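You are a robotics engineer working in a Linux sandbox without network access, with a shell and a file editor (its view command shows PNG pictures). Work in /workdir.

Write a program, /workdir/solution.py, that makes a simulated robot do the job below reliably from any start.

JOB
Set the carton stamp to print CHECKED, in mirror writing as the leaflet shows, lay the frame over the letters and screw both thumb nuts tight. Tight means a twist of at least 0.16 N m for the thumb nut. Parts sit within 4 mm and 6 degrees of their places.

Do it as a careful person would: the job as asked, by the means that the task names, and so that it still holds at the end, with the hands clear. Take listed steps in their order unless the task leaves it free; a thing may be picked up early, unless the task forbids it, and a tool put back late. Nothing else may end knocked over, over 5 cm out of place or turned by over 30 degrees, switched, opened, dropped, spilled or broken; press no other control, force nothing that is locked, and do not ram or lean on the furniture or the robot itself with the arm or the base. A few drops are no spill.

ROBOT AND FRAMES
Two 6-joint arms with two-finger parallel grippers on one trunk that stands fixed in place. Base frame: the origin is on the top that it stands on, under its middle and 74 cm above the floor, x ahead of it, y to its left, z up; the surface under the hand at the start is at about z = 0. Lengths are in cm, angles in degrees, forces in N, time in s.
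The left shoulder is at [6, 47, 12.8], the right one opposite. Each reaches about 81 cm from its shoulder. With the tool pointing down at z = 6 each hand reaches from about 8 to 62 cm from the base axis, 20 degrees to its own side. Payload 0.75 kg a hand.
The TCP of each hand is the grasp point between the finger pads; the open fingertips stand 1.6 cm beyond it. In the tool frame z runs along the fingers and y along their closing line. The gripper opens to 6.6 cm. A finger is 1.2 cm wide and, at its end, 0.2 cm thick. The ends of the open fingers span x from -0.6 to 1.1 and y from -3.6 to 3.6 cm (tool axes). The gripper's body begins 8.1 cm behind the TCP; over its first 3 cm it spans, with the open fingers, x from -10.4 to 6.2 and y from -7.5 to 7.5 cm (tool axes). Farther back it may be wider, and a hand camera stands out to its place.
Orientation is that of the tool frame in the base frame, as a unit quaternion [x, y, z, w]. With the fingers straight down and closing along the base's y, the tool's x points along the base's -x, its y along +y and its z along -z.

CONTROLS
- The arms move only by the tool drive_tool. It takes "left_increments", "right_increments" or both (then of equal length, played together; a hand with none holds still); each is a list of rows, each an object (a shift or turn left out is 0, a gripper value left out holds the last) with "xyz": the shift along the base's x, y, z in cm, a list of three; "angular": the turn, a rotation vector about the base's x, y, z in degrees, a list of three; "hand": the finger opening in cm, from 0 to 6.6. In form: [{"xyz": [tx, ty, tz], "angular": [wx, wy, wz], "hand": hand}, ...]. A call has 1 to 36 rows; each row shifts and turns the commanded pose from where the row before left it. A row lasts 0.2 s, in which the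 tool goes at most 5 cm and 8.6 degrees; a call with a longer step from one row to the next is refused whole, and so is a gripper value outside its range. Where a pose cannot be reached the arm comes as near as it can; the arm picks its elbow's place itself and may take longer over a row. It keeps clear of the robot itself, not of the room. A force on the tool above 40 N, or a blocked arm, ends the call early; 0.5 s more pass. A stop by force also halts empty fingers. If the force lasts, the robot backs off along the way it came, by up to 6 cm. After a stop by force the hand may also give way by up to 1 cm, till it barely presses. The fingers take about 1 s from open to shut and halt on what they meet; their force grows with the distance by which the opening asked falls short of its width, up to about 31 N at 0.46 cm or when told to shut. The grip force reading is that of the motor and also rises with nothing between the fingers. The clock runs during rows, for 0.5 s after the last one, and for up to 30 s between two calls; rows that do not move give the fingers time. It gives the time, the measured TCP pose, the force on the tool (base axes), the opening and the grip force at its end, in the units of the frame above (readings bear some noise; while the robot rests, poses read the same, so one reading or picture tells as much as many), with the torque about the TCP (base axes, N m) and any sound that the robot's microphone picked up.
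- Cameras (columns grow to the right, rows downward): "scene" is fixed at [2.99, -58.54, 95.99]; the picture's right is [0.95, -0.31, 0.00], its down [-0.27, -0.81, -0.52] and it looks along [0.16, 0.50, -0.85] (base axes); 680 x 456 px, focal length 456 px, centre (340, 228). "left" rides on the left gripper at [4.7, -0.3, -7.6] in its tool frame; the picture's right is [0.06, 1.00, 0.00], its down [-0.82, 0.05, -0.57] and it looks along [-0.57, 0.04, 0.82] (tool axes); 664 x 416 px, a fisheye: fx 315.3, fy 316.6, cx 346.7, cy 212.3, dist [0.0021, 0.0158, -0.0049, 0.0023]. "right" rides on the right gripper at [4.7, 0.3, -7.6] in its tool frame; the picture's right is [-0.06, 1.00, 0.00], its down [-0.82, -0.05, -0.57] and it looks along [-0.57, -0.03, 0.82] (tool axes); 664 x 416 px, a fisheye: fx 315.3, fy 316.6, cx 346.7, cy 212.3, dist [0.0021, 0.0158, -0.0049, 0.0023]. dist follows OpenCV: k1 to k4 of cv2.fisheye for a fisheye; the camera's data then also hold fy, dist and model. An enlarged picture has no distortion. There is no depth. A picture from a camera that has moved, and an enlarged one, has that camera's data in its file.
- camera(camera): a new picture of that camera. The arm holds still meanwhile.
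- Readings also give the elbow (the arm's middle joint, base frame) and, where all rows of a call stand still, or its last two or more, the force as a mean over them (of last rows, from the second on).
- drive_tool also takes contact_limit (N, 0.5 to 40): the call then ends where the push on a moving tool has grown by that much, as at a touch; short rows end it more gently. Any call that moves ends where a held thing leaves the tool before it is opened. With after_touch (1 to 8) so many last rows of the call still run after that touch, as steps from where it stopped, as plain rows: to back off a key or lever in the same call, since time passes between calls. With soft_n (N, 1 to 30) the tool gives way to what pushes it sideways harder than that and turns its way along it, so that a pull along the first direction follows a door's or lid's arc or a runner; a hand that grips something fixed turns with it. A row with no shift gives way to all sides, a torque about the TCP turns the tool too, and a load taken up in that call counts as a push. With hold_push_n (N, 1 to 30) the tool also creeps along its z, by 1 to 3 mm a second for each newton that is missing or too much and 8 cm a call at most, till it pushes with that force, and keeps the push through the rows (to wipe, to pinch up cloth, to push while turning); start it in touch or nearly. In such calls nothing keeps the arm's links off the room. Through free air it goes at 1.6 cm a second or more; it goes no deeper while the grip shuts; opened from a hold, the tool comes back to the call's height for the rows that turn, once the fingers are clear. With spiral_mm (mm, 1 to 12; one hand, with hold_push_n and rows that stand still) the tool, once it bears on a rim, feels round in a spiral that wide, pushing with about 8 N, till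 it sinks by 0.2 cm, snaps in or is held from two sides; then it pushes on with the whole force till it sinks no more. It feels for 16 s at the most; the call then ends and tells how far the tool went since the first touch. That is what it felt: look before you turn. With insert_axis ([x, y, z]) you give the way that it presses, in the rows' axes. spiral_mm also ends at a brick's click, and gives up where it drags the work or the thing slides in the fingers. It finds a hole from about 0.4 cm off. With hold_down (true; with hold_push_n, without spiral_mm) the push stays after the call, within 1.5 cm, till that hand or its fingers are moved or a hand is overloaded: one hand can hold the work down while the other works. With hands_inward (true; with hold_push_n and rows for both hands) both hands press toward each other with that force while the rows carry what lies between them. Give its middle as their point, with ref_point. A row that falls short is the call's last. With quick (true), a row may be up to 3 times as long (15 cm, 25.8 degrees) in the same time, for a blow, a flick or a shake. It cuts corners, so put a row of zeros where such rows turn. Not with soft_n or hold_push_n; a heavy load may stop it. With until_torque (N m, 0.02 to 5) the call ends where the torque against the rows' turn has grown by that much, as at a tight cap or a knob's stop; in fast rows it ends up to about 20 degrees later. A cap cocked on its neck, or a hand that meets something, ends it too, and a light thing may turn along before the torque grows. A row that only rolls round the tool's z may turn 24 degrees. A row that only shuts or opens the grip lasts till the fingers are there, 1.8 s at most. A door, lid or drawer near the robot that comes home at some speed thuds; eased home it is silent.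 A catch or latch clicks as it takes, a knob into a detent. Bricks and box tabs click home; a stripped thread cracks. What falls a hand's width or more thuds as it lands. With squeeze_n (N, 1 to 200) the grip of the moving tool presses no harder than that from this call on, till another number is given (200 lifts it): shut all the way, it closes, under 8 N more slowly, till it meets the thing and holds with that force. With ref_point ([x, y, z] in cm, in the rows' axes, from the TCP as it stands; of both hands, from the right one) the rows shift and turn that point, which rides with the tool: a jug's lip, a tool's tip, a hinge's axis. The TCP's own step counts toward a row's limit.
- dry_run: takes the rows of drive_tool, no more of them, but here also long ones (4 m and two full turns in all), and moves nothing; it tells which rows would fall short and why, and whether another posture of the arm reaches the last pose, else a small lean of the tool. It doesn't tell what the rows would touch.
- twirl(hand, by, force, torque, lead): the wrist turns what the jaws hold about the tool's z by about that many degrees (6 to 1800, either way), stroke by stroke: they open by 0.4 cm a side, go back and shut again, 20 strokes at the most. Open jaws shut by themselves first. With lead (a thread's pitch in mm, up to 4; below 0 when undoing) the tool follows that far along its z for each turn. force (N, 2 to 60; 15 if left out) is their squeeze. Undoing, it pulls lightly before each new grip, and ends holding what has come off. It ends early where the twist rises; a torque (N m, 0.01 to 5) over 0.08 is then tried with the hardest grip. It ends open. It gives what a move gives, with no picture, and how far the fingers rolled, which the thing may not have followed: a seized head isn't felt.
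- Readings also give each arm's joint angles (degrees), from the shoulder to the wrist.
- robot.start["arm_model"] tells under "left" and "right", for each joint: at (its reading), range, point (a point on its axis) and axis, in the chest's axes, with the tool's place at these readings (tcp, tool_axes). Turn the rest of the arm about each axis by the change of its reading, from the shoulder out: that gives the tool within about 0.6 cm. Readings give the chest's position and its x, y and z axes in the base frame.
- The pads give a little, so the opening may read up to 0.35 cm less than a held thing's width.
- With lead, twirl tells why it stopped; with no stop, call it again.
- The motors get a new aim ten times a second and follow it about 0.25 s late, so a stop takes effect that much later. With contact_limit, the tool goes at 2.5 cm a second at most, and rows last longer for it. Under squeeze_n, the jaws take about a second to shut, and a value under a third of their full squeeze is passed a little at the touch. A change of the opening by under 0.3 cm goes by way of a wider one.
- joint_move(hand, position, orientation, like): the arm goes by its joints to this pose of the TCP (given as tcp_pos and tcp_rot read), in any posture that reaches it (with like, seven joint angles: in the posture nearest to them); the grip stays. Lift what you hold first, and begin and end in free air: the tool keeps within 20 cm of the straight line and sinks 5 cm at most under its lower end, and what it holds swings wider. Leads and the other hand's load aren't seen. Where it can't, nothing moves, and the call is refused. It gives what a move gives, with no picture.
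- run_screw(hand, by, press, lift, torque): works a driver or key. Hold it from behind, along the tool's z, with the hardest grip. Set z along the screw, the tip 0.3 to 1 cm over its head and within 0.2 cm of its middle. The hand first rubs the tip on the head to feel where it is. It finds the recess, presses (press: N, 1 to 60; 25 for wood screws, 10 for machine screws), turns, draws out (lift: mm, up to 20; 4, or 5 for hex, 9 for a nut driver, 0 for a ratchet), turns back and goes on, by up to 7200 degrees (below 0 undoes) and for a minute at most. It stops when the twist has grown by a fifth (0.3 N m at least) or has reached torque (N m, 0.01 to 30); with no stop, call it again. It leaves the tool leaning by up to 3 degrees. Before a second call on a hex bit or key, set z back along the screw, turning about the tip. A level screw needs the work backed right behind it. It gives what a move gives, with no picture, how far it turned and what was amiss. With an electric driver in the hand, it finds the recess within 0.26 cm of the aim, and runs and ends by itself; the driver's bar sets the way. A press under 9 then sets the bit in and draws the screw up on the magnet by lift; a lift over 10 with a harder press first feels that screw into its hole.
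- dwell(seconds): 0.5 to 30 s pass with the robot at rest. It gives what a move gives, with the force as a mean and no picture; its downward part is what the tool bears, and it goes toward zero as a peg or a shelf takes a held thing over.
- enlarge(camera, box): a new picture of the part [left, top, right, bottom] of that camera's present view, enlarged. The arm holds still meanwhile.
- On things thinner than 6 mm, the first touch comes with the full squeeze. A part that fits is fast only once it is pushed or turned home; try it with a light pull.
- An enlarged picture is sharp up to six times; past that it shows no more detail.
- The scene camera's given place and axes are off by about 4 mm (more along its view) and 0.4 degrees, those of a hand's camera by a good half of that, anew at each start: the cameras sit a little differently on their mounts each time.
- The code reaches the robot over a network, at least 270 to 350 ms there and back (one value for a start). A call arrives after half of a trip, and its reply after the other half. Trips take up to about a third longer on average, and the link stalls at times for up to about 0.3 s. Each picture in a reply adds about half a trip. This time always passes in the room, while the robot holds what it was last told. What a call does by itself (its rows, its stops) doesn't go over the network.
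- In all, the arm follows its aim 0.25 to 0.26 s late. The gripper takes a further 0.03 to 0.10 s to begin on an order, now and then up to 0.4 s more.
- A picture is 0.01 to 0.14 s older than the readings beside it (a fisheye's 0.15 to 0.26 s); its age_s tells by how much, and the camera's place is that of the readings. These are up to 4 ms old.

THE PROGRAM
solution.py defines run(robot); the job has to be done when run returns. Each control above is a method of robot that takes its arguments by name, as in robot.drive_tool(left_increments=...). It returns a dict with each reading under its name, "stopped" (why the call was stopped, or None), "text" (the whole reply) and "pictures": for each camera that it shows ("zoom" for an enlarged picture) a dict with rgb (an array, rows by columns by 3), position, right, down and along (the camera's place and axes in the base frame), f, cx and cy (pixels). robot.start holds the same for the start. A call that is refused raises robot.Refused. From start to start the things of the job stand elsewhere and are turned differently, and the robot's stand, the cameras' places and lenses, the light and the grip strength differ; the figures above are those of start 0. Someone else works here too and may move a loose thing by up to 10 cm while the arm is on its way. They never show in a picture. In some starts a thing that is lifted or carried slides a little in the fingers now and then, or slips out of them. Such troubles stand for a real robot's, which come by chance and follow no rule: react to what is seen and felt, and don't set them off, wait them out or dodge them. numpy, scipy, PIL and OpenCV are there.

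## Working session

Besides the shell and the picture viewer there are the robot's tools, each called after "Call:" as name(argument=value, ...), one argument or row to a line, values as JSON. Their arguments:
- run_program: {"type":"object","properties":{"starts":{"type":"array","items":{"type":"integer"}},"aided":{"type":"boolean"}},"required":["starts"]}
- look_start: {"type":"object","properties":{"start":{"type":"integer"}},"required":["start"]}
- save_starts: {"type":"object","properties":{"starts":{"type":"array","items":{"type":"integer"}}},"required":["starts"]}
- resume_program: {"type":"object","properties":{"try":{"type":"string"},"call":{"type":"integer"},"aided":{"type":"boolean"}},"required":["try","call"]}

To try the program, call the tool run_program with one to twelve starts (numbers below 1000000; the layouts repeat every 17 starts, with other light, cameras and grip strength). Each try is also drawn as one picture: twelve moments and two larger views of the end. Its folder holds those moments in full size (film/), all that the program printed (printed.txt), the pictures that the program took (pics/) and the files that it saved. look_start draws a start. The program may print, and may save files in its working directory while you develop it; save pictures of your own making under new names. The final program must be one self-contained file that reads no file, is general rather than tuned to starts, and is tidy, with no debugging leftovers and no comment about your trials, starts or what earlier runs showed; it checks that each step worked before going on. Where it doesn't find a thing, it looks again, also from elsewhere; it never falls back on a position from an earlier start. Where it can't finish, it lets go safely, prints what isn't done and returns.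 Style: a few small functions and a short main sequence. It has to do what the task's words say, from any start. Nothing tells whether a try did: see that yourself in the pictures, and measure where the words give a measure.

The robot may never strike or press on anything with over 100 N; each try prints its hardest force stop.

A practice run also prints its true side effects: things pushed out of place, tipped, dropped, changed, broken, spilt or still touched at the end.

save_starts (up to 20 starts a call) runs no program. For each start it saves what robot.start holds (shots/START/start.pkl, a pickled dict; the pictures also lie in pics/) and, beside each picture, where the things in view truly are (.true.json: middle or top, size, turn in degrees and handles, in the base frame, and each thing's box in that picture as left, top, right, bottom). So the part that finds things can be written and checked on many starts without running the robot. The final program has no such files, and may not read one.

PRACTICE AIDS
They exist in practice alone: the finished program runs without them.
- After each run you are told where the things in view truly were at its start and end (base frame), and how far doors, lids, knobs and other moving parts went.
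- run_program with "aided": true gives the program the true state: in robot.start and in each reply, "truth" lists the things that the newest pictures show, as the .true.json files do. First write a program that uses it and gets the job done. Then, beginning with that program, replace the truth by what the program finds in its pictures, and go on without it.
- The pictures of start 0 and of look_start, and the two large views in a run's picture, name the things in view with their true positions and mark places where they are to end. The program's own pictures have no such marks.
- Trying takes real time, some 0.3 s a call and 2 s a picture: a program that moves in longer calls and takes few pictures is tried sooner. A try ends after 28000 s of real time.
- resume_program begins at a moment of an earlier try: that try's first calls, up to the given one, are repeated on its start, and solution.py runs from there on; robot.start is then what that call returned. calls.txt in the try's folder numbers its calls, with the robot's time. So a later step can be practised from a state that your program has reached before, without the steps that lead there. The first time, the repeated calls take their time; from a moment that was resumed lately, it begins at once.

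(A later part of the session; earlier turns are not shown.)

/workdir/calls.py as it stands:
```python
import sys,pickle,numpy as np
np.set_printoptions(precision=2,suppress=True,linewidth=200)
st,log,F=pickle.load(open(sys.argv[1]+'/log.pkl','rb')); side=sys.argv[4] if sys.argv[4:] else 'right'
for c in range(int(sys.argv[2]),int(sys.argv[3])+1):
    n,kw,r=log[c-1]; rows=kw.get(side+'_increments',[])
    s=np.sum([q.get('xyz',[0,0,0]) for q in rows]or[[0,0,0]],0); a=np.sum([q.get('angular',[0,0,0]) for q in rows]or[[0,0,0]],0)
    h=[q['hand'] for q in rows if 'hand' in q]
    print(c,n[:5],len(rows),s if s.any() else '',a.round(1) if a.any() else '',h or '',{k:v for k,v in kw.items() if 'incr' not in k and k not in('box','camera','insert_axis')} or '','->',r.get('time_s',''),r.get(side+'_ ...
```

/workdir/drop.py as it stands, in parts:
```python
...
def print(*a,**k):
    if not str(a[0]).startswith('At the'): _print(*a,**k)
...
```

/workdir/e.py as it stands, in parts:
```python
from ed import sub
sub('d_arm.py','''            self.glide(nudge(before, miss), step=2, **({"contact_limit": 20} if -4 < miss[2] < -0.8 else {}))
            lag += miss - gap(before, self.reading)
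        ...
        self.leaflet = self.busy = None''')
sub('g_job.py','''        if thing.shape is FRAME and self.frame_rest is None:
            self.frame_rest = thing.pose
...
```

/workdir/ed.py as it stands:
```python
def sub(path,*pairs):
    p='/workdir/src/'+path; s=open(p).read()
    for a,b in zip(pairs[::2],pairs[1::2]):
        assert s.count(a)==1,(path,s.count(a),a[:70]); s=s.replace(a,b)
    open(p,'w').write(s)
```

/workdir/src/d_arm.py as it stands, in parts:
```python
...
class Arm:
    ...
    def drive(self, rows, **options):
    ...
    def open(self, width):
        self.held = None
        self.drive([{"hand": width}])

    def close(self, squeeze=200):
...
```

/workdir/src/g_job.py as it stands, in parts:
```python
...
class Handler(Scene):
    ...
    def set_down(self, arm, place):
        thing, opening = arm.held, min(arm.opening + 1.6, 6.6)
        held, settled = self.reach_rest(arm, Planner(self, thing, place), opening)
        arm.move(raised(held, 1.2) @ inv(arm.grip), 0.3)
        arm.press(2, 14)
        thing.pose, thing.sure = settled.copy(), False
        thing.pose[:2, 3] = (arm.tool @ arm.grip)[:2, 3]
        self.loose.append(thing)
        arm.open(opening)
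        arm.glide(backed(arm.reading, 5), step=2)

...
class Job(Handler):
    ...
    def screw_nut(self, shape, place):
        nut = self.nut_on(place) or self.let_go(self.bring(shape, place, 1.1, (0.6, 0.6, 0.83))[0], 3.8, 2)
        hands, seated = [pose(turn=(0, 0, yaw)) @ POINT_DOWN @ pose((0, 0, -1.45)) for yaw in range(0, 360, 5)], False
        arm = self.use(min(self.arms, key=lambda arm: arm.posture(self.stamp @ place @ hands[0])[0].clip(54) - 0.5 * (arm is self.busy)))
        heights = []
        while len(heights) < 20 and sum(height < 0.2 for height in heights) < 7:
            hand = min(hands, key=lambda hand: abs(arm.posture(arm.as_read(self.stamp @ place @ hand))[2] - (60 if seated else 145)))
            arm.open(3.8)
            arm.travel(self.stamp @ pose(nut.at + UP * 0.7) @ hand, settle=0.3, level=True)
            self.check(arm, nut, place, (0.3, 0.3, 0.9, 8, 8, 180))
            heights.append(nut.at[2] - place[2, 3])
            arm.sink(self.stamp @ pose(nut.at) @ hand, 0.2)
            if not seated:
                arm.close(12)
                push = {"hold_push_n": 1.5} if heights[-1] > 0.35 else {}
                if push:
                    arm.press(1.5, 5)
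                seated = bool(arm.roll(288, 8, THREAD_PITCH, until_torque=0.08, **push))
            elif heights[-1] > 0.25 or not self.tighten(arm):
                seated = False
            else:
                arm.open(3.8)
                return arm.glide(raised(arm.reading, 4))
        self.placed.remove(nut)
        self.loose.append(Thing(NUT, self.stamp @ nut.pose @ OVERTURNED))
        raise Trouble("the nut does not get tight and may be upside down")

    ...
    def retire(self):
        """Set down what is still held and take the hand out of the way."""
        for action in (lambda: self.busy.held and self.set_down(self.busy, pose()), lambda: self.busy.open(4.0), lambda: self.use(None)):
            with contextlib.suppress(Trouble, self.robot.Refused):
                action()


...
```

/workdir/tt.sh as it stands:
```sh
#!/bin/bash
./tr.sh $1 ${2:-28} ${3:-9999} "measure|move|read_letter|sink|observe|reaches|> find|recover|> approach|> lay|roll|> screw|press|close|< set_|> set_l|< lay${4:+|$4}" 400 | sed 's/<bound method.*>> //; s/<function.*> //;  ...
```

```bash
cd /workdir && tail -12 runs/025_start15/trace.txt | cut -c1-200; cat runs/025_start15/printed.txt | head; echo; L=$(grep -n "^  87 " runs/025_start7/trace.txt | head -1 | cut -d: -f1); sed -n "$L,+45p" runs/025_start7/trace.txt | grep -v "reaches\|read_letter" | cut -c1-200
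```

```text
 415  864.0   move right (24.74 -14.98 10.93 y-89.9 t180.0) 0.10 = None n4 miss [-0.09 -0.03  0.1   0.22 -0.01 -0.23] F [-1.0, -1.5, -0.7]
 416  865.9   close right = None w 5.57
 417  867.2 ! lay_frame the fingers have missed the frame
 417  867.2 > recover  (0.00 0.00 0.20 y0.0 t0.0)
 417  867.2 > recover  (0.00 0.00 0.20 y0.0 t0.0)
 417  867.2 > recover  (0.00 0.00 0.20 y0.0 t0.0)
 417  867.2 > recover  (0.00 0.00 0.20 y0.0 t0.0)
 417  867.2 > recover  (0.00 0.00 0.20 y0.0 t0.0)
 417  867.2 > recover  (0.00 0.00 0.20 y0.0 t0.0)
 417  867.2 > recover  (0.00 0.00 0.20 y0.0 t0.0)
 417  867.2 > recover  (0.00 0.00 0.20 y0.0 t0.0)
 417  867.2 > recover  (0.00 0.00 0.20 y0.0 t0.0)
frame False; calls 420 pics 122 sim 876 real 1099 cpu 255 troubles 7

  87  195.1   recognise  [ 27.13 -48.23   0.8 ] nut 0 <bound method Scene.plausible of <<run_path>.Job object at 0x7f7f3db9a270>> = nut(26.91 -47.54 1.29 y1.7 t54.6) sh0.49 bl0.00 seen1.00 #85
  87  195.1   recognise  [ 24.66 -24.     9.9 ] nut 9.10 <bound method Scene.plausible of <<run_path>.Job object at 0x7f7f3db9a270>> = nut(24.59 -24.28 10.31 y-160.8 t2.2) sh0.88 bl0.00 seen1.00 #87
  87  195.1 DROPPED nut[25.0, -24.9, 10.7] y-121.0 t0 nut[18.2, -41.1, 0.6] y-63.0 t0 | FOUND nut(24.59 -24.28 10.31 y-160.8 t2.2)
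  87  195.1 < recover  = None 
  87  195.1 > screw_nut  nut (9.95 0.00 1.00 y0.0 t0.0)
  90  204.8   move right (24.47 -24.28 12.85 y15.3 t180.0) 0.30 = None n1 miss [-0.14  0.02 -0.13  0.16 -0.39 -0.11] F [0.0, -0.5, 1.0]
  91  204.8   measure   stamp (24.42 -14.33 9.10 y-89.7 t0.0) [0.02 0.02 0.02 0.10 0.10 0.10] 1.00 = (24.47 -14.33 9.10 y-89.6 t0.0) #91 sh0.66 e [-0.21 -0.1   0.12 -1.84  1.21  1.51]
  91  204.8   check  right nut(9.95 0.00 1.60 y0.0 t0.0) (9.95 0.00 1.00 y0.0 t0.0) [0.30 0.30 0.90 8 8 180] = None #91 sh0.93 miss [ 0.26  0.    0.73 -0.55 -0.    0.03]
  95  210.2   sink right (24.53 -24.54 12.28 y15.3 t180.0) 0.20 = None n4 miss [-0.07  0.01 -0.05 -0.12  0.37 -0.3 ] F [0.2, -0.2, 2.6]
  96  212.1   close right 12 = None w 2.36
  97  214.0   press right 1.50 5 = None tool (24.62 -24.60 12.17 y15.1 t179.7) F [0.3, 0.7, 1.3] | 
  98  222.2   roll right 288 8 0.10 = None tool (24.61 -24.54 12.08 y88.0 t179.3) j6 143 w 2.36 twist 0.00 F [1.0, 2.1, -0.4]
 102  234.2   move right (24.53 -24.54 12.98 y15.3 t180.0) 0.30 = None n3 miss [ 0.   -0.03  0.09  0.17 -0.05 -0.31] F [1.2, 1.9, 0.3]
 103  234.2   measure   stamp (24.47 -14.33 9.10 y-89.7 t0.0) [0.02 0.02 0.02 0.10 0.10 0.10] 1.00 = (24.48 -14.32 9.10 y-89.6 t0.0) #103 sh0.67 e [-0.23 -0.11  0.17 -1.78  1.1   1.69]
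 103  234.2 ! check the nut does not sit in its place
 103  234.2 ! screw_nut the nut does not sit in its place
 103  234.2 > recover  (9.95 0.00 1.00 y0.0 t0.0)
 110  249.6 DROPPED nut[25.0, -25.0, 10.6] y-47.0 t0 nut[18.2, -41.1, 0.6] y-63.0 t0 | FOUND
 110  249.6 < recover  = None 
 110  249.6 > screw_nut  nut (9.95 0.00 1.00 y0.0 t0.0)
 113  260.5   move right (24.53 -24.28 12.85 y15.3 t180.0) 0.30 = None n1 miss [ 0.05  0.03  0.07  0.14 -0.04 -0.36] F [0.3, -0.3, 1.0]
 114  260.5   measure   stamp (24.47 -14.33 9.10 y-89.7 t0.0) [0.02 0.02 0.02 0.10 0.10 0.10] 1.00 = (24.48 -14.32 9.10 y-89.7 t0.0) #114 sh0.65 e [-0.23 -0.11  0.18 -1.77  1.03  1.78]
 114  260.5 ! check the nut does not sit in its place
 114  260.5 ! screw_nut the nut does not sit in its place
 114  260.5 > recover  (9.95 0.00 1.00 y0.0 t0.0)
 122  277.3 DROPPED nut[25.0, -25.0, 10.6] y-47.0 t0 nut[18.2, -41.1, 0.6] y-63.0 t0 | FOUND
 122  277.3 < recover  = None 
 122  277.3 > screw_nut  nut (9.95 0.00 1.00 y0.0 t0.0)
 125  288.4   move right (24.53 -24.27 12.85 y15.3 t180.0) 0.30 = None n1 miss [ 0.06 -0.03 -0.07  0.03 -0.12 -0.34] F [0.2, -0.4, 0.9]
 126  288.4   measure   stamp (24.48 -14.32 9.10 y-89.7 t0.0) [0.02 0.02 0.02 0.10 0.10 0.10] 1.00 = (24.48 -14.33 9.10 y-89.7 t0.0) #126 sh0.68 e [-0.24 -0.1   0.17 -1.78  1.    1.82]
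 126  288.4   check  right nut(9.95 0.00 1.60 y0.0 t0.0) (9.95 0.00 1.00 y0.0 t0.0) [0.30 0.30 0.90 8 8 180] = None #126 sh0.94 miss [ 0.26 -0.01  0.72  0.03 -0.15  0.03]
 128  291.5   sink right (24.52 -24.54 12.27 y15.3 t180.0) 0.20 = None n2 miss [ 0.1  -0.06 -0.03  0.11  0.17 -0.27] F [0.7, 1.6, 0.7]
 129  293.4   close right 12 = None w 2.44
 130  295.3   press right 1.50 5 = None tool (24.47 -24.55 12.27 y15.4 t179.9) F [0.5, 1.5, 0.2] | 
 131  303.5   roll right 288 8 0.10 = None tool (24.54 -24.63 12.13 y87.9 t179.1) j6 143 w 2.44 twist 0.01 F [-0.6, -0.8, 6.2]
 135  315.6   move right (24.52 -24.54 12.97 y15.3 t180.0) 0.30 = None n3 miss [ 0.2   0.09  0.14  0.49 -0.13 -0.28] F [1.1, 1.3, -0.3]
 136  315.6   measure   stamp (24.48 -14.33 9.10 y-89.7 t0.0) [0.02 0.02 0.02 0.10 0.10 0.10] 1.00 = (24.47 -14.33 9.10 y-89.7 t0.0) #136 sh0.67 e [-0.22 -0.1   0.17 -1.78  1.03  1.77]
 136  315.6 ! check the nut does not sit in its place
 136  315.6 ! screw_nut the nut does not sit in its place
 136  315.6 > recover  (9.95 0.00 1.00 y0.0 t0.0)
```

```bash
cd /workdir && python3 - <<'EOF'
from ed import sub
sub('d_arm.py',
'''        self.drive([{"hand": width}])
''','''        self.drive([{"hand": min(width, 6.6)}])
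''')
sub('g_job.py',
'''min(arm.opening + 1.6, 6.6)''','''min(arm.opening + 1.6, 6.6)''',
'''(0.3, 0.3, 0.9, 8, 8, 180)''','''(0.6, 0.6, 0.9, 8, 8, 180)''',
'''lambda: self.busy.open(4.0)''','''lambda: self.busy.open(self.busy.opening + 1.6)''')
EOF
python3 build.py; cp -r src src_026
```

```text
1442 lines
```

Call:
run_program(
  starts=[56,57,58,59,60,61,64,65],
)

```text
start 56: the program ran to its end; ended at 1486 s after 863 calls; force stops 0; side effects: none; picture: runs/026_start56/film.png
truly, at the start (base frame, cm): letter d block middle [8.8, -6.5, 1.3], turned -143.0 degrees; letter e block middle [51.8, 24.4, 1.3], turned -136.0 degrees; letter k block middle [7.7, 6.3, 1.3], turned 17.0 degrees; letter c block middle [18.9, -10.7, 1.6], turned -100.0 degrees; letter e block middle [41.0, 5.0, 1.3], turned -165.0 degrees; letter h block middle [26.8, 17.5, 1.7], turned 137.0 degrees; letter c block middle [37.5, 35.2, 1.3], turned 95.0 degrees; type frame middle [32.8, -40.1, 1.6], turned -116.0 degrees; thumb nut middle [30.2, -25.6, 0.6], turned -92.0 degrees; thumb nut middle [12.7, -20.4, 0.6], turned -35.0 degrees; carton stamp middle [25.0, -10.0, 5.8], turned -90.0 degrees; letter a block middle [30.3, 10.1, 1.7], turned -91.0 degrees; type tray middle [26.8, 17.8, 0.5], turned -89.0 degrees; stamp leaflet middle [51.9, -22.6, 13.3], turned -91.0 degrees; frame rest middle [32.8, -40.1, 0.7], turned -116.0 degrees
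truly, at the end (base frame, cm): letter d block middle [25.1, -4.5, 9.8], turned -90.0 degrees; letter e block middle [25.1, -6.3, 9.8], turned -90.0 degrees; letter k block middle [25.0, -8.0, 9.8], turned -90.0 degrees; letter c block middle [25.0, -9.9, 9.8], turned -90.0 degrees; letter e block middle [25.0, -11.6, 9.8], turned -90.0 degrees; letter h block middle [25.0, -13.4, 9.8], turned 90.0 degrees; letter c block middle [25.0, -15.4, 9.8], turned -90.0 degrees; type frame middle [25.1, -10.1, 9.3], turned -90.0 degrees; thumb nut middle [25.0, -0.1, 10.1], turned 128.0 degrees; thumb nut middle [25.0, -19.9, 10.1], turned -159.0 degrees; frame rest middle [32.8, -40.1, 0.7], turned -116.0 degrees; type tray middle [26.8, 17.8, 0.5], turned -89.0 degrees; carton stamp middle [25.0, -10.0, 5.8], turned -90.0 degrees; stamp leaflet middle [51.9, -22.6, 13.3], turned -91.0 degrees; letter a block middle [30.3, 10.1, 1.7], turned -91.0 degrees
Done.
calls 863 pics 137 sim 1486 real 1824 cpu 127 troubles 0

start 57: the program ran to its end; ended at 10 s after 6 calls; force stops 0; side effects: none; picture: runs/026_start57/film.png
truly, at the start (base frame, cm): letter d block middle [17.5, 2.6, 1.3], turned -86.0 degrees; letter e block middle [44.9, -6.1, 1.3], turned -93.0 degrees; letter k block middle [30.6, 28.2, 1.7], turned -77.0 degrees; letter c block middle [49.0, 9.2, 1.3], turned -53.0 degrees; letter e block middle [39.1, -6.2, 1.3], turned -49.0 degrees; letter h block middle [22.2, 22.8, 1.3], turned 118.0 degrees; letter c block middle [41.3, -16.5, 1.3], turned -25.0 degrees; type frame middle [39.4, -46.7, 1.6], turned -127.0 degrees; thumb nut middle [20.7, -18.5, 0.6], turned 72.0 degrees; thumb nut middle [39.4, -23.4, 0.6],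 turned -89.0 degrees; carton stamp middle [30.0, -15.0, 5.8], turned -90.0 degrees; letter a block middle [35.3, 10.2, 1.7], turned -91.0 degrees; type tray middle [31.8, 18.0, 0.5], turned -89.0 degrees; stamp leaflet middle [61.3, -16.8, 13.3], turned -95.0 degrees; frame rest middle [39.4, -46.7, 0.7], turned -127.0 degrees
truly, at the end (base frame, cm): letter d block middle [17.5, 2.6, 1.3], turned -86.0 degrees; letter e block middle [44.9, -6.1, 1.3], turned -93.0 degrees; letter k block middle [30.6, 28.2, 1.7], turned -77.0 degrees; letter c block middle [49.0, 9.2, 1.3], turned -53.0 degrees; letter e block middle [39.1, -6.2, 1.3], turned -49.0 degrees; letter h block middle [22.2, 22.8, 1.3], turned 118.0 degrees; letter c block middle [41.3, -16.5, 1.3], turned -25.0 degrees; type frame middle [39.4, -46.7, 1.6], turned -127.0 degrees; thumb nut middle [20.7, -18.5, 0.6], turned 72.0 degrees; thumb nut middle [39.4, -23.4, 0.6], turned -89.0 degrees; letter a block middle [35.3, 10.2, 1.7], turned -91.0 degrees; type tray middle [31.8, 18.0, 0.5], turned -89.0 degrees; frame rest middle [39.4, -46.7, 0.7], turned -127.0 degrees; carton stamp middle [30.0, -15.0, 5.8], turned -90.0 degrees; stamp leaflet middle [61.3, -16.8, 13.3], turned -95.0 degrees
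Not done: D, E, K, C, E, H, C, frame, nut, nut
calls 6 pics 1 sim 9 real 9 cpu 0 troubles 0

start 58: the program ran to its end; ended at 1683 s after 962 calls; force stops 0; side effects: none; picture: runs/026_start58/film.png
truly, at the start (base frame, cm): letter d block middle [8.6, -2.3, 1.3], turned -134.0 degrees; letter e block middle [34.4, -11.9, 1.3], turned 66.0 degrees; letter k block middle [29.1, 32.7, 1.3], turned -107.0 degrees; letter c block middle [7.8, 7.0, 1.3], turned -32.0 degrees; letter e block middle [14.5, 6.6, 1.3], turned -65.0 degrees; letter h block middle [33.4, -2.6, 1.3], turned 147.0 degrees; letter c block middle [42.5, 5.8, 1.3], turned 136.0 degrees; type frame middle [27.6, -42.9, 1.6], turned -88.0 degrees; thumb nut middle [15.0, -11.2, 0.6], turned -118.0 degrees; thumb nut middle [18.2, -41.1, 0.6], turned -63.0 degrees; carton stamp middle [25.0, -15.0, 5.8], turned -90.0 degrees; type tray middle [28.0, 14.5, 0.5], turned -90.0 degrees; letter a block middle [31.3, 6.7, 1.7], turned -92.0 degrees; stamp leaflet middle [56.3, -21.1, 13.3], turned -92.0 degrees; frame rest middle [27.6, -42.9, 0.7], turned -88.0 degrees
truly, at the end (base frame, cm): letter d block middle [25.1, -9.5, 9.8], turned -90.0 degrees; letter e block middle [25.1, -16.6, 9.8], turned -90.0 degrees; letter k block middle [25.1, -13.0, 9.8], turned -90.0 degrees; letter c block middle [25.1, -14.9, 9.8], turned -90.0 degrees; letter e block middle [25.1, -11.3, 9.8], turned -90.0 degrees; letter h block middle [25.0, -18.4, 9.8], turned -91.0 degrees; letter c block middle [25.0, -20.5, 9.8], turned -91.0 degrees; type frame middle [25.0, -15.0, 9.3], turned -90.0 degrees; thumb nut middle [25.0, -24.9, 10.1], turned -24.0 degrees; thumb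 nut middle [25.0, -5.0, 10.1], turned 176.0 degrees; frame rest middle [27.6, -42.9, 0.7], turned -88.0 degrees; carton stamp middle [25.0, -15.0, 5.8], turned -90.0 degrees; type tray middle [28.0, 14.5, 0.5], turned -90.0 degrees; stamp leaflet middle [56.3, -21.1, 13.3], turned -92.0 degrees; letter a block middle [31.3, 6.7, 1.7], turned -92.0 degrees
At the K: the K is not where it was seen.
At the C: the C has slipped out of the fingers.
At the C: the C has slipped out of the fingers.
At the C: the C has slipped out of the fingers.
At the nut: the nut has slipped out of the fingers.
Done.
calls 962 pics 163 sim 1682 real 2085 cpu 199 troubles 5

start 59: the program ran to its end; ended at 1751 s after 994 calls; force stops 0; side effects: none; picture: runs/026_start59/film.png
truly, at the start (base frame, cm): letter d block middle [40.1, 6.8, 1.3], turned -37.0 degrees; letter e block middle [15.0, 33.9, 1.3], turned 166.0 degrees; letter k block middle [8.6, 11.8, 1.3], turned 100.0 degrees; letter c block middle [45.8, 26.6, 1.3], turned -123.0 degrees; letter e block middle [18.3, -3.7, 0.8], turned 16.0 degrees; letter h block middle [38.0, -1.2, 1.3], turned -111.0 degrees; letter c block middle [8.4, 26.2, 1.3], turned 53.0 degrees; type frame middle [26.8, -37.6, 1.6], turned -55.0 degrees; thumb nut middle [16.3, -11.8, 0.6], turned -173.0 degrees; thumb nut middle [32.8, -10.2, 0.6], turned -14.0 degrees; carton stamp middle [25.0, -10.0, 5.8], turned -90.0 degrees; letter a block middle [31.3, 11.7, 1.7], turned -92.0 degrees; type tray middle [28.0, 19.5, 0.5], turned -90.0 degrees; stamp leaflet middle [57.9, -11.0, 13.3], turned -100.0 degrees; frame rest middle [26.8, -37.6, 0.7], turned -55.0 degrees
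truly, at the end (base frame, cm): letter d block middle [25.0, -4.5, 9.8], turned -90.0 degrees; letter e block middle [25.0, -6.3, 9.8], turned -90.0 degrees; letter k block middle [25.0, -8.0, 9.8], turned -90.0 degrees; letter c block middle [25.0, -9.8, 9.8], turned -90.0 degrees; letter e block middle [25.0, -11.6, 9.8], turned -90.0 degrees; letter h block middle [25.0, -13.4, 9.8], turned -90.0 degrees; letter c block middle [25.0, -15.3, 9.8], turned -90.0 degrees; type frame middle [25.0, -10.1, 9.3], turned -90.0 degrees; thumb nut middle [25.0, -19.9, 10.1], turned 83.0 degrees; thumb nut middle [25.0, -0.1, 10.1], turned 142.0 degrees; frame rest middle [26.8, -37.6, 0.7], turned -55.0 degrees; type tray middle [28.0, 19.5, 0.5], turned -90.0 degrees; carton stamp middle [25.0, -10.0, 5.8], turned -90.0 degrees; letter a block middle [31.3, 11.7, 1.7], turned -92.0 degrees
At the K: the K has slipped out of the fingers.
At the K: the E is out of reach.
At the E: the E has slipped out of the fingers.
Done.
calls 994 pics 164 sim 1751 real 2347 cpu 511 troubles 3

start 60: the program ran to its end; ended at 1574 s after 966 calls; force stops 0; side effects: none; picture: runs/026_start60/film.png
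truly, at the start (base frame, cm): letter d block middle [47.5, 14.4, 1.3], turned -114.0 degrees; letter e block middle [17.3, -16.4, 1.3], turned -91.0 degrees; letter k block middle [31.7, 15.4, 1.7], turned 84.0 degrees; letter c block middle [44.5, -2.1, 1.3], turned 162.0 degrees; letter e block middle [20.0, 6.2, 1.3], turned 17.0 degrees; letter h block middle [32.9, 35.4, 1.3], turned -149.0 degrees; letter c block middle [9.9, 30.6, 1.3], turned -148.0 degrees; type frame middle [42.2, -31.4, 1.6], turned -103.0 degrees; thumb nut middle [22.8, -37.8, 0.6], turned 6.0 degrees; thumb nut middle [21.4, -27.9, 0.6], turned -44.0 degrees; carton stamp middle [30.0, -10.0, 5.8], turned -90.0 degrees; letter a block middle [36.0, 10.9, 1.7], turned -92.0 degrees; type tray middle [32.6, 18.7, 0.5], turned -90.0 degrees; frame rest middle [42.2, -31.4, 0.7], turned -103.0 degrees; stamp leaflet middle [62.4, -16.5, 13.3], turned -83.0 degrees
truly, at the end (base frame, cm): letter d block middle [29.9, -4.5, 9.8], turned -90.0 degrees; letter e block middle [29.9, -11.6, 9.8], turned -90.0 degrees; letter k block middle [30.0, -8.1, 9.8], turned -90.0 degrees; letter c block middle [29.9, -9.9, 9.8], turned -90.0 degrees; letter e block middle [29.9, -6.3, 9.8], turned -90.0 degrees; letter h block middle [29.9, -13.5, 9.8], turned -90.0 degrees; letter c block middle [29.9, -15.4, 9.8], turned -90.0 degrees; type frame middle [29.9, -10.1, 9.3], turned -90.0 degrees; thumb nut middle [30.0, -20.0, 10.1], turned 178.0 degrees; thumb nut middle [30.0, -0.1, 10.1], turned 151.0 degrees; frame rest middle [42.2, -31.4, 0.7], turned -103.0 degrees; type tray middle [32.6, 18.7, 0.5], turned -90.0 degrees; carton stamp middle [30.0, -10.0, 5.8], turned -90.0 degrees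; letter a block middle [36.0, 10.9, 1.7], turned -92.0 degrees
At the nut: the nut has slipped out of the fingers.
At the nut: the nut has slipped out of the fingers.
Done.
calls 966 pics 145 sim 1573 real 1980 cpu 141 troubles 2

start 61: the program ran to its end; ended at 1588 s after 971 calls; force stops 0; side effects: none; picture: runs/026_start61/film.png
truly, at the start (base frame, cm): letter d block middle [15.1, 21.1, 1.3], turned 79.0 degrees; letter e block middle [38.5, -10.6, 1.3], turned -116.0 degrees; letter k block middle [30.9, 36.6, 1.3], turned 144.0 degrees; letter c block middle [47.4, 21.3, 1.3], turned 5.0 degrees; letter e block middle [20.8, 16.5, 1.3], turned -19.0 degrees; letter h block middle [40.0, 3.5, 1.3], turned 29.0 degrees; letter c block middle [17.9, -5.3, 1.3], turned 48.0 degrees; type frame middle [26.6, -39.8, 1.6], turned -94.0 degrees; thumb nut middle [15.0, -11.7, 0.6], turned 25.0 degrees; thumb nut middle [22.2, -20.6, 0.6], turned 88.0 degrees; frame rest middle [26.6, -39.8, 0.7], turned -94.0 degrees; type tray middle [33.0, 19.5, 0.5], turned -90.0 degrees; letter a block middle [36.3, 11.7, 1.7], turned -92.0 degrees; carton stamp middle [30.0, -10.0, 5.8], turned -90.0 degrees
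truly, at the end (base frame, cm): letter d block middle [30.0, -4.5, 9.8], turned -90.0 degrees; letter e block middle [30.0, -6.3, 9.8], turned -90.0 degrees; letter k block middle [29.9, -8.0, 9.8], turned -90.0 degrees; letter c block middle [30.0, -15.4, 9.8], turned -90.0 degrees; letter e block middle [29.9, -11.6, 9.8], turned -90.0 degrees; letter h block middle [29.9, -13.5, 9.8], turned 90.0 degrees; letter c block middle [29.9, -9.8, 9.8], turned -90.0 degrees; type frame middle [30.0, -10.0, 9.3], turned 90.0 degrees; thumb nut middle [30.0, -19.9, 10.1], turned 12.0 degrees; thumb nut middle [30.0, -0.1, 10.1], turned -177.0 degrees; frame rest middle [26.6, -39.8, 0.7], turned -94.0 degrees; type tray middle [33.0, 19.5, 0.5], turned -90.0 degrees; carton stamp middle [30.0, -10.0, 5.8], turned -90.0 degrees; letter a block middle [36.3, 11.7, 1.7], turned -92.0 degrees
Done.
calls 971 pics 146 sim 1588 real 1944 cpu 123 troubles 0

start 64: the program ran to its end; ended at 1477 s after 916 calls; force stops 0; side effects: none; picture: runs/026_start64/film.png
truly, at the start (base frame, cm): letter d block middle [35.5, 18.2, 1.3], turned -54.0 degrees; letter e block middle [26.7, 35.4, 1.3], turned 68.0 degrees; letter k block middle [5.0, 20.1, 1.3], turned 131.0 degrees; letter c block middle [0.8, 28.5, 1.3], turned -48.0 degrees; letter e block middle [30.2, 3.0, 1.3], turned -13.0 degrees; letter h block middle [7.2, 5.9, 1.3], turned -69.0 degrees; letter c block middle [0.8, 13.1, 1.3], turned -106.0 degrees; type frame middle [30.8, -30.5, 1.6], turned -83.0 degrees; thumb nut middle [20.3, -37.9, 0.6], turned 49.0 degrees; thumb nut middle [28.9, -6.5, 0.6], turned -75.0 degrees; carton stamp middle [20.0, -10.0, 5.8], turned -90.0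 degrees; letter a block middle [26.3, 11.7, 1.7], turned -92.0 degrees; type tray middle [23.0, 19.5, 0.5], turned -90.0 degrees; stamp leaflet middle [53.6, -8.1, 13.3], turned -82.0 degrees; frame rest middle [30.8, -30.5, 0.7], turned -83.0 degrees
truly, at the end (base frame, cm): letter d block middle [20.0, -4.6, 9.8], turned -91.0 degrees; letter e block middle [20.0, -6.4, 9.8], turned -90.0 degrees; letter k block middle [20.0, -8.2, 9.8], turned -90.0 degrees; letter c block middle [19.9, -15.6, 9.8], turned -90.0 degrees; letter e block middle [20.0, -11.7, 9.8], turned -90.0 degrees; letter h block middle [20.0, -13.6, 9.8], turned 90.0 degrees; letter c block middle [20.0, -10.0, 9.8], turned -90.0 degrees; type frame middle [19.9, -10.0, 9.3], turned -90.0 degrees; thumb nut middle [20.0, -19.9, 10.1], turned -69.0 degrees; thumb nut middle [20.0, 0.0, 10.1], turned -93.0 degrees; frame rest middle [30.6, -30.6, 0.7], turned -84.0 degrees; type tray middle [23.0, 19.5, 0.5], turned -90.0 degrees; carton stamp middle [20.0, -10.0, 5.8], turned -90.0 degrees; letter a block middle [26.3, 11.7, 1.7], turned -92.0 degrees
At the C: the C is not where it was seen.
At the frame: the frame has slipped out of the fingers.
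Done.
calls 916 pics 149 sim 1477 real 1885 cpu 141 troubles 2

start 65: the program ran to its end; ended at 1522 s after 961 calls; force stops 0; side effects: none; picture: runs/026_start65/film.png
truly, at the start (base frame, cm): letter d block middle [55.4, 23.0, 1.3], turned -150.0 degrees; letter e block middle [19.1, -0.4, 1.3], turned -82.0 degrees; letter k block middle [39.4, -7.0, 1.3], turned 33.0 degrees; letter c block middle [51.7, 10.2, 1.3], turned -49.0 degrees; letter e block middle [15.4, 35.1, 1.3], turned 147.0 degrees; letter h block middle [33.2, 24.4, 1.7], turned -79.0 degrees; letter c block middle [36.6, 6.8, 1.3], turned -118.0 degrees; type frame middle [35.2, -37.6, 1.6], turned -63.0 degrees; thumb nut middle [11.9, -19.2, 0.6], turned 113.0 degrees; thumb nut middle [19.6, -40.0, 0.6], turned -147.0 degrees; carton stamp middle [30.0, -10.0, 5.8], turned -90.0 degrees; letter a block middle [35.6, 16.4, 1.7], turned -94.0 degrees; type tray middle [32.6, 24.3, 0.5], turned -92.0 degrees; stamp leaflet middle [58.0, -22.9, 13.3], turned -85.0 degrees; frame rest middle [35.2, -37.6, 0.7], turned -63.0 degrees
truly, at the end (base frame, cm): letter d block middle [30.0, -4.7, 9.8], turned -90.0 degrees; letter e block middle [29.9, -6.5, 9.8], turned -90.0 degrees; letter k block middle [29.9, -8.3, 9.8], turned -90.0 degrees; letter c block middle [30.0, -10.1, 9.8], turned -90.0 degrees; letter e block middle [30.0, -11.8, 9.8], turned -90.0 degrees; letter h block middle [30.0, -13.6, 9.8], turned 90.0 degrees; letter c block middle [30.0, -15.6, 9.8], turned -90.0 degrees; type frame middle [29.9, -9.9, 9.3], turned 90.0 degrees; thumb nut middle [30.0, -19.9, 10.1], turned -154.0 degrees; thumb nut middle [30.0, -0.1, 10.1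], turned 18.0 degrees; frame rest middle [35.2, -37.6, 0.7], turned -63.0 degrees; type tray middle [32.5, 24.3, 0.5], turned -92.0 degrees; carton stamp middle [30.0, -10.0, 5.8], turned -90.0 degrees; letter a block middle [35.6, 16.4, 1.7], turned -94.0 degrees; stamp leaflet middle [58.0, -22.9, 13.3], turned -85.0 degrees
Done.
calls 961 pics 146 sim 1522 real 1864 cpu 125 troubles 0
```

```bash
cd /workdir; cat runs/026_start57/trace.txt | cut -c1-250; cat runs/026_start57/calls.txt | cut -c1-250; python3 calls.py runs/026_start57 1 6; python3 calls.py runs/026_start57 1 6 left
```

```text
   4    5.3 STOPPED drive_tool stopped in row 4 (right hand): the arm was blocked (hand on the other arm); the commanded pose is now the measured one
   4    5.3 ! survey the right arm was stopped: stopped in row 4 (right hand): the arm was blocked (hand on the other arm); the commanded pose is now the measured one
1 1.0 s drive_tool
2 2.6 s drive_tool
3 2.9 s camera
4 5.3 s drive_tool
5 6.3 s drive_tool
6 9.3 s drive_tool
1 drive 1   [6.6]  -> 1.0 [29.33, -19.64, 27.78] [0.2, 0.1, 0.1] 6.59  
2 drive 4 [-7.33 13.64  3.22] [ 0.3 -0.6 -0.2]   -> 2.6 [21.98, -6.1, 30.79] [-1.7, -2.5, -2.0] 6.59  
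3 camer 0     ->      [17.36 -5.74 38.43]
4 drive 4 [15.02 -2.9   0.21] [11.2 -8.8 -0.4]   -> 5.3 [30.77, -5.11, 30.03] [-1.5, -3.3, -2.4] 6.59 stopped in row 4 (right hand): the arm was blocked (hand on the other arm); the commanded pose is now the measured one 
5 drive 1   [6.6]  -> 6.3 [30.72, -5.08, 30.04] [-1.5, -2.4, -2.6] 6.59  
6 drive 10 [ -6.72 -36.92  -4.04] [-10.5   5.9 -13.7]   -> 9.3 [24.09, -41.83, 26.58] [2.2, 0.0, 1.5] 6.59  
1 drive 0     -> 1.0 [28.25, 5.95, 27.58] [0.9, -2.2, 1.6] 6.61  
2 drive 0     -> 2.6 [28.25, 5.96, 27.57] [1.0, -2.2, 1.5] 6.61  
3 camer 0     ->      [17.36 -5.74 38.43]
4 drive 0     -> 5.3 [31.68, 7.77, 27.69] [-1.6, 4.3, -3.0] 6.61 stopped in row 4 (right hand): the arm was blocked (hand on the other arm); the commanded pose is now the measured one 
5 drive 0     -> 6.3 [31.67, 7.77, 27.7] [-0.3, 0.2, -0.2] 6.61  
6 drive 0     -> 9.3 [31.66, 7.75, 27.69] [-1.1, 0.4, -1.1] 6.61  
```

View /workdir/runs/026_start57/film.png

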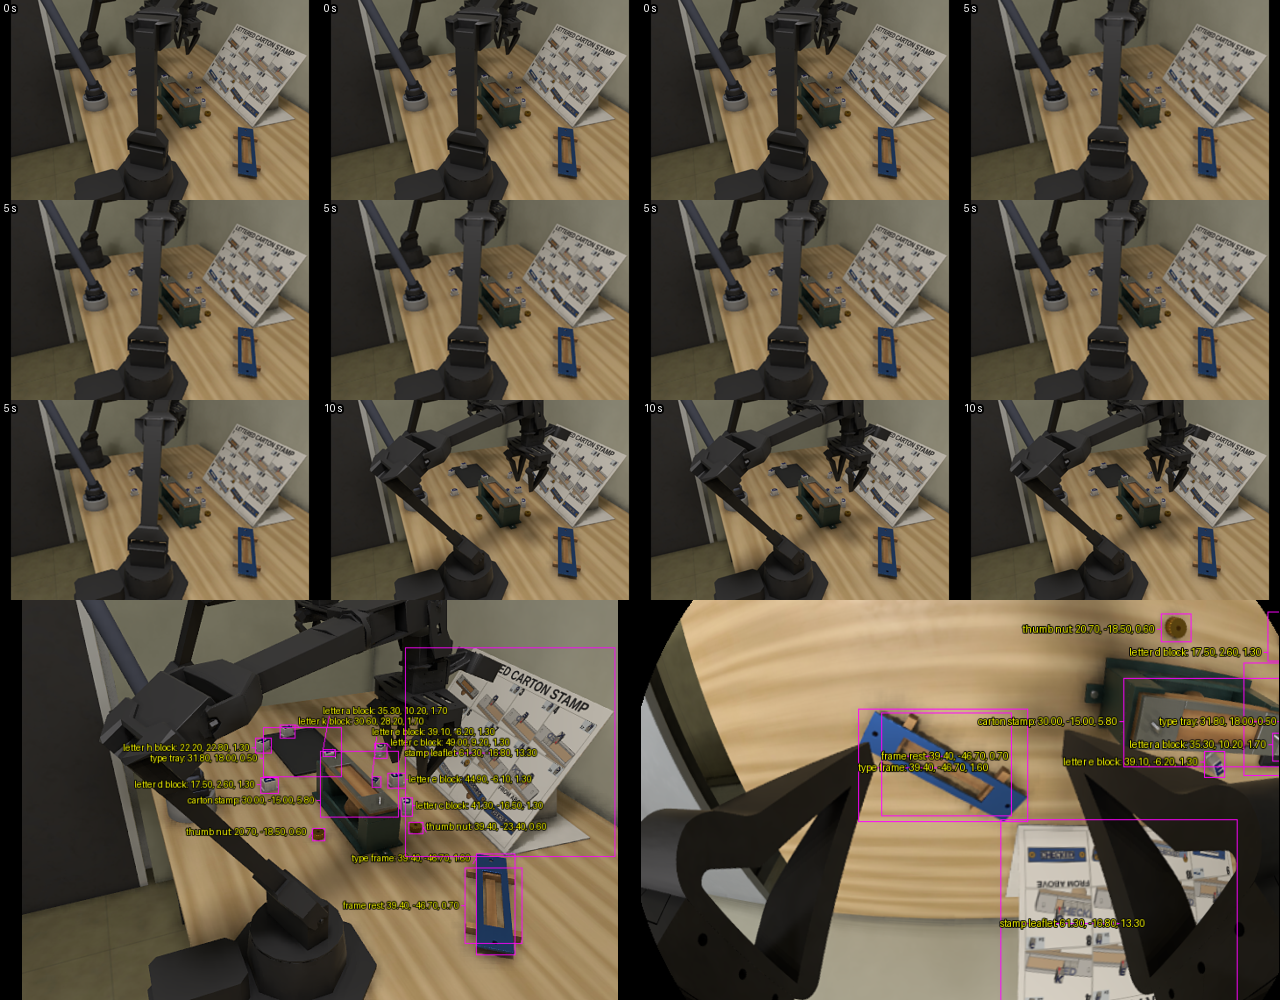

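```bash
cd /workdir && python3 - <<'EOF'
import glob,pickle,numpy as np
seen={}
for d in sorted(glob.glob('runs/02[46]*')+glob.glob('runs/019*')+glob.glob('runs/016*')):
    try: st,log=pickle.load(open(d+'/log.pkl','rb'))[:2]
    except Exception as e: continue
    print(d[5:],np.round(st['left_tcp_pos']),np.round(st['right_tcp_pos']),end=' | ')
EOF
echo; grep -h STOPPED runs/02[46]*/trace.txt runs/019*/trace.txt | sed 's/.*hand): //; s/.*STOPPED//' | cut -c1-70 | sort | uniq -c; grep -n "out of reach" -B14 runs/026_start59/trace.txt | grep -v "measure \|reaches" | sed 's/<bound method.*>> //; s/<function.*> //' | cut -c1-200
```

```text
016_start20 [33. 25. 28.] [ 30. -47.  32.] | 016_start22 [31. 17. 28.] [ 32. -15.  28.] | 016_start24 [30. 19. 28.] [28. -7. 28.] | 016_start25 [28. 22. 31.] [29. -4. 28.] | 016_start27 [31. 28. 30.] [29. -4. 28.] | 016_start28 [39. 44. 28.] [ 30. -47.  32.] | 016_start30 [26. 13. 31.] [ 32. -15.  28.] | 016_start32 [31. 16. 28.] [ 33. -12.  28.] | 019_start30 [26. 13. 31.] [ 32. -15.  28.] | 019_start34 [30. 19. 28.] [28. -8. 28.] | 019_start35 [33. 13. 28.] [ 31. -17.  28.] | 019_start36 [30. 19. 31.] [27. -9. 28.] | 019_start38 [37. 38. 28.] [29. -3. 28.] | 019_start40 [28.  7. 28.] [ 31. -17.  28.] | 019_start43 [26. 13. 31.] [ 27. -10.  28.] | 019_start44 [32. 27. 28.] [ 30. -47.  33.] | 024_start45 [30. 38. 28.] [ 30. -47.  32.] | 024_start46 [33. 13. 28.] [ 32. -14.  28.] | 024_start49 [32. 16. 28.] [ 33. -13.  28.] | 024_start51 [33. 25. 28.] [27. -9. 28.] | 024_start52 [33. 12. 28.] [ 32. -15.  28.] | 024_start53 [32. 15. 28.] [28. -9. 28.] | 024_start54 [35. 32. 28.] [29. -4. 28.] | 024_start55 [34. 36. 32.] [29. -4. 28.] | 026_start56 [31. 17. 28.] [ 27. -10.  28.] | 026_start57 [28.  6. 28.] [ 29. -20.  28.] | 026_start58 [29.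 20. 28.] [28. -8. 28.] | 026_start59 [30. 18. 28.] [27. -9. 28.] | 026_start60 [31. 17. 28.] [27. -9. 28.] | 026_start61 [30. 29. 32.] [ 30. -47.  33.] | 026_start64 [33. 12. 28.] [27. -9. 28.] | 026_start65 [29. 20. 28.] [28. -7. 28.] | 
      1 the arm was blocked (hand on the other arm); the commanded pose is now
      1 the force on the tool changed by as much as was asked; the commanded p
     18 the held thing left the tool; the commanded pose is now the measured o
     40 the torque grew by the amount asked; the commanded pose is now the mea
149- 146  223.7   recognise  [ 3.13 -4.59  1.8 ] K 0 = K(1.51 -5.83 1.68 y180.0 t154.7) sh0.61 bl0.00 seen0.97 #146
150- 146  223.7   recognise  [ 3.45 -3.91  1.8 ] K 0 = K(3.24 -4.95 1.65 y-25.8 t159.8) sh0.49 bl0.00 seen1.00 #144
151- 146  223.7   recognise  [-1.34 -6.12  1.8 ] K 0 = K(-1.48 -6.50 1.69 y-179.5 t147.3) sh0.59 bl0.00 seen1.00 #144
152- 146  223.7   recognise  [19.31 -3.73  1.8 ] K 0 = K(19.16 -4.41 1.43 y113.2 t95.6) sh0.63 bl0.00 seen0.76 #144
153- 146  223.7   recognise  [19.48 -4.22  1.8 ] K 0 = K(18.92 -3.59 1.94 y99.4 t104.2) sh0.58 bl0.70 seen1.00 #146
154- 146  223.7   recognise  [24.97  2.93  1.5 ] K 0 = nofit #144
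155- 146  223.7   recognise  [24.5   3.26  1.5 ] K 0 = nofit #146
156- 146  223.7   recognise  [17.75 -3.68  1.5 ] K 0 = K(18.88 -3.53 2.04 y99.5 t104.1) sh0.58 bl0.70 seen1.00 #146
157- 146  223.7   recognise  [ 0.68 -8.56  1.5 ] K 0 = nofit #146
158- 146  223.7 < recover  = None 
159- 146  223.7 > set_letter  K (-2.01 0.00 0.75 y0.0 t0.0)
160- 146  223.7 > find  K (-2.01 0.00 0.75 y0.0 t0.0)
161- 146  223.7 < find  = E(20.87 0.96 1.69 y-8.9 t153.1) 
162- 146  223.7 > approach  E(20.87 0.96 1.69 y-8.9 t153.1) (-2.01 0.00 0.75 y0.0 t0.0)
163: 146  223.7 ! approach the E is out of reach
164: 146  223.7 ! set_letter the E is out of reach
```

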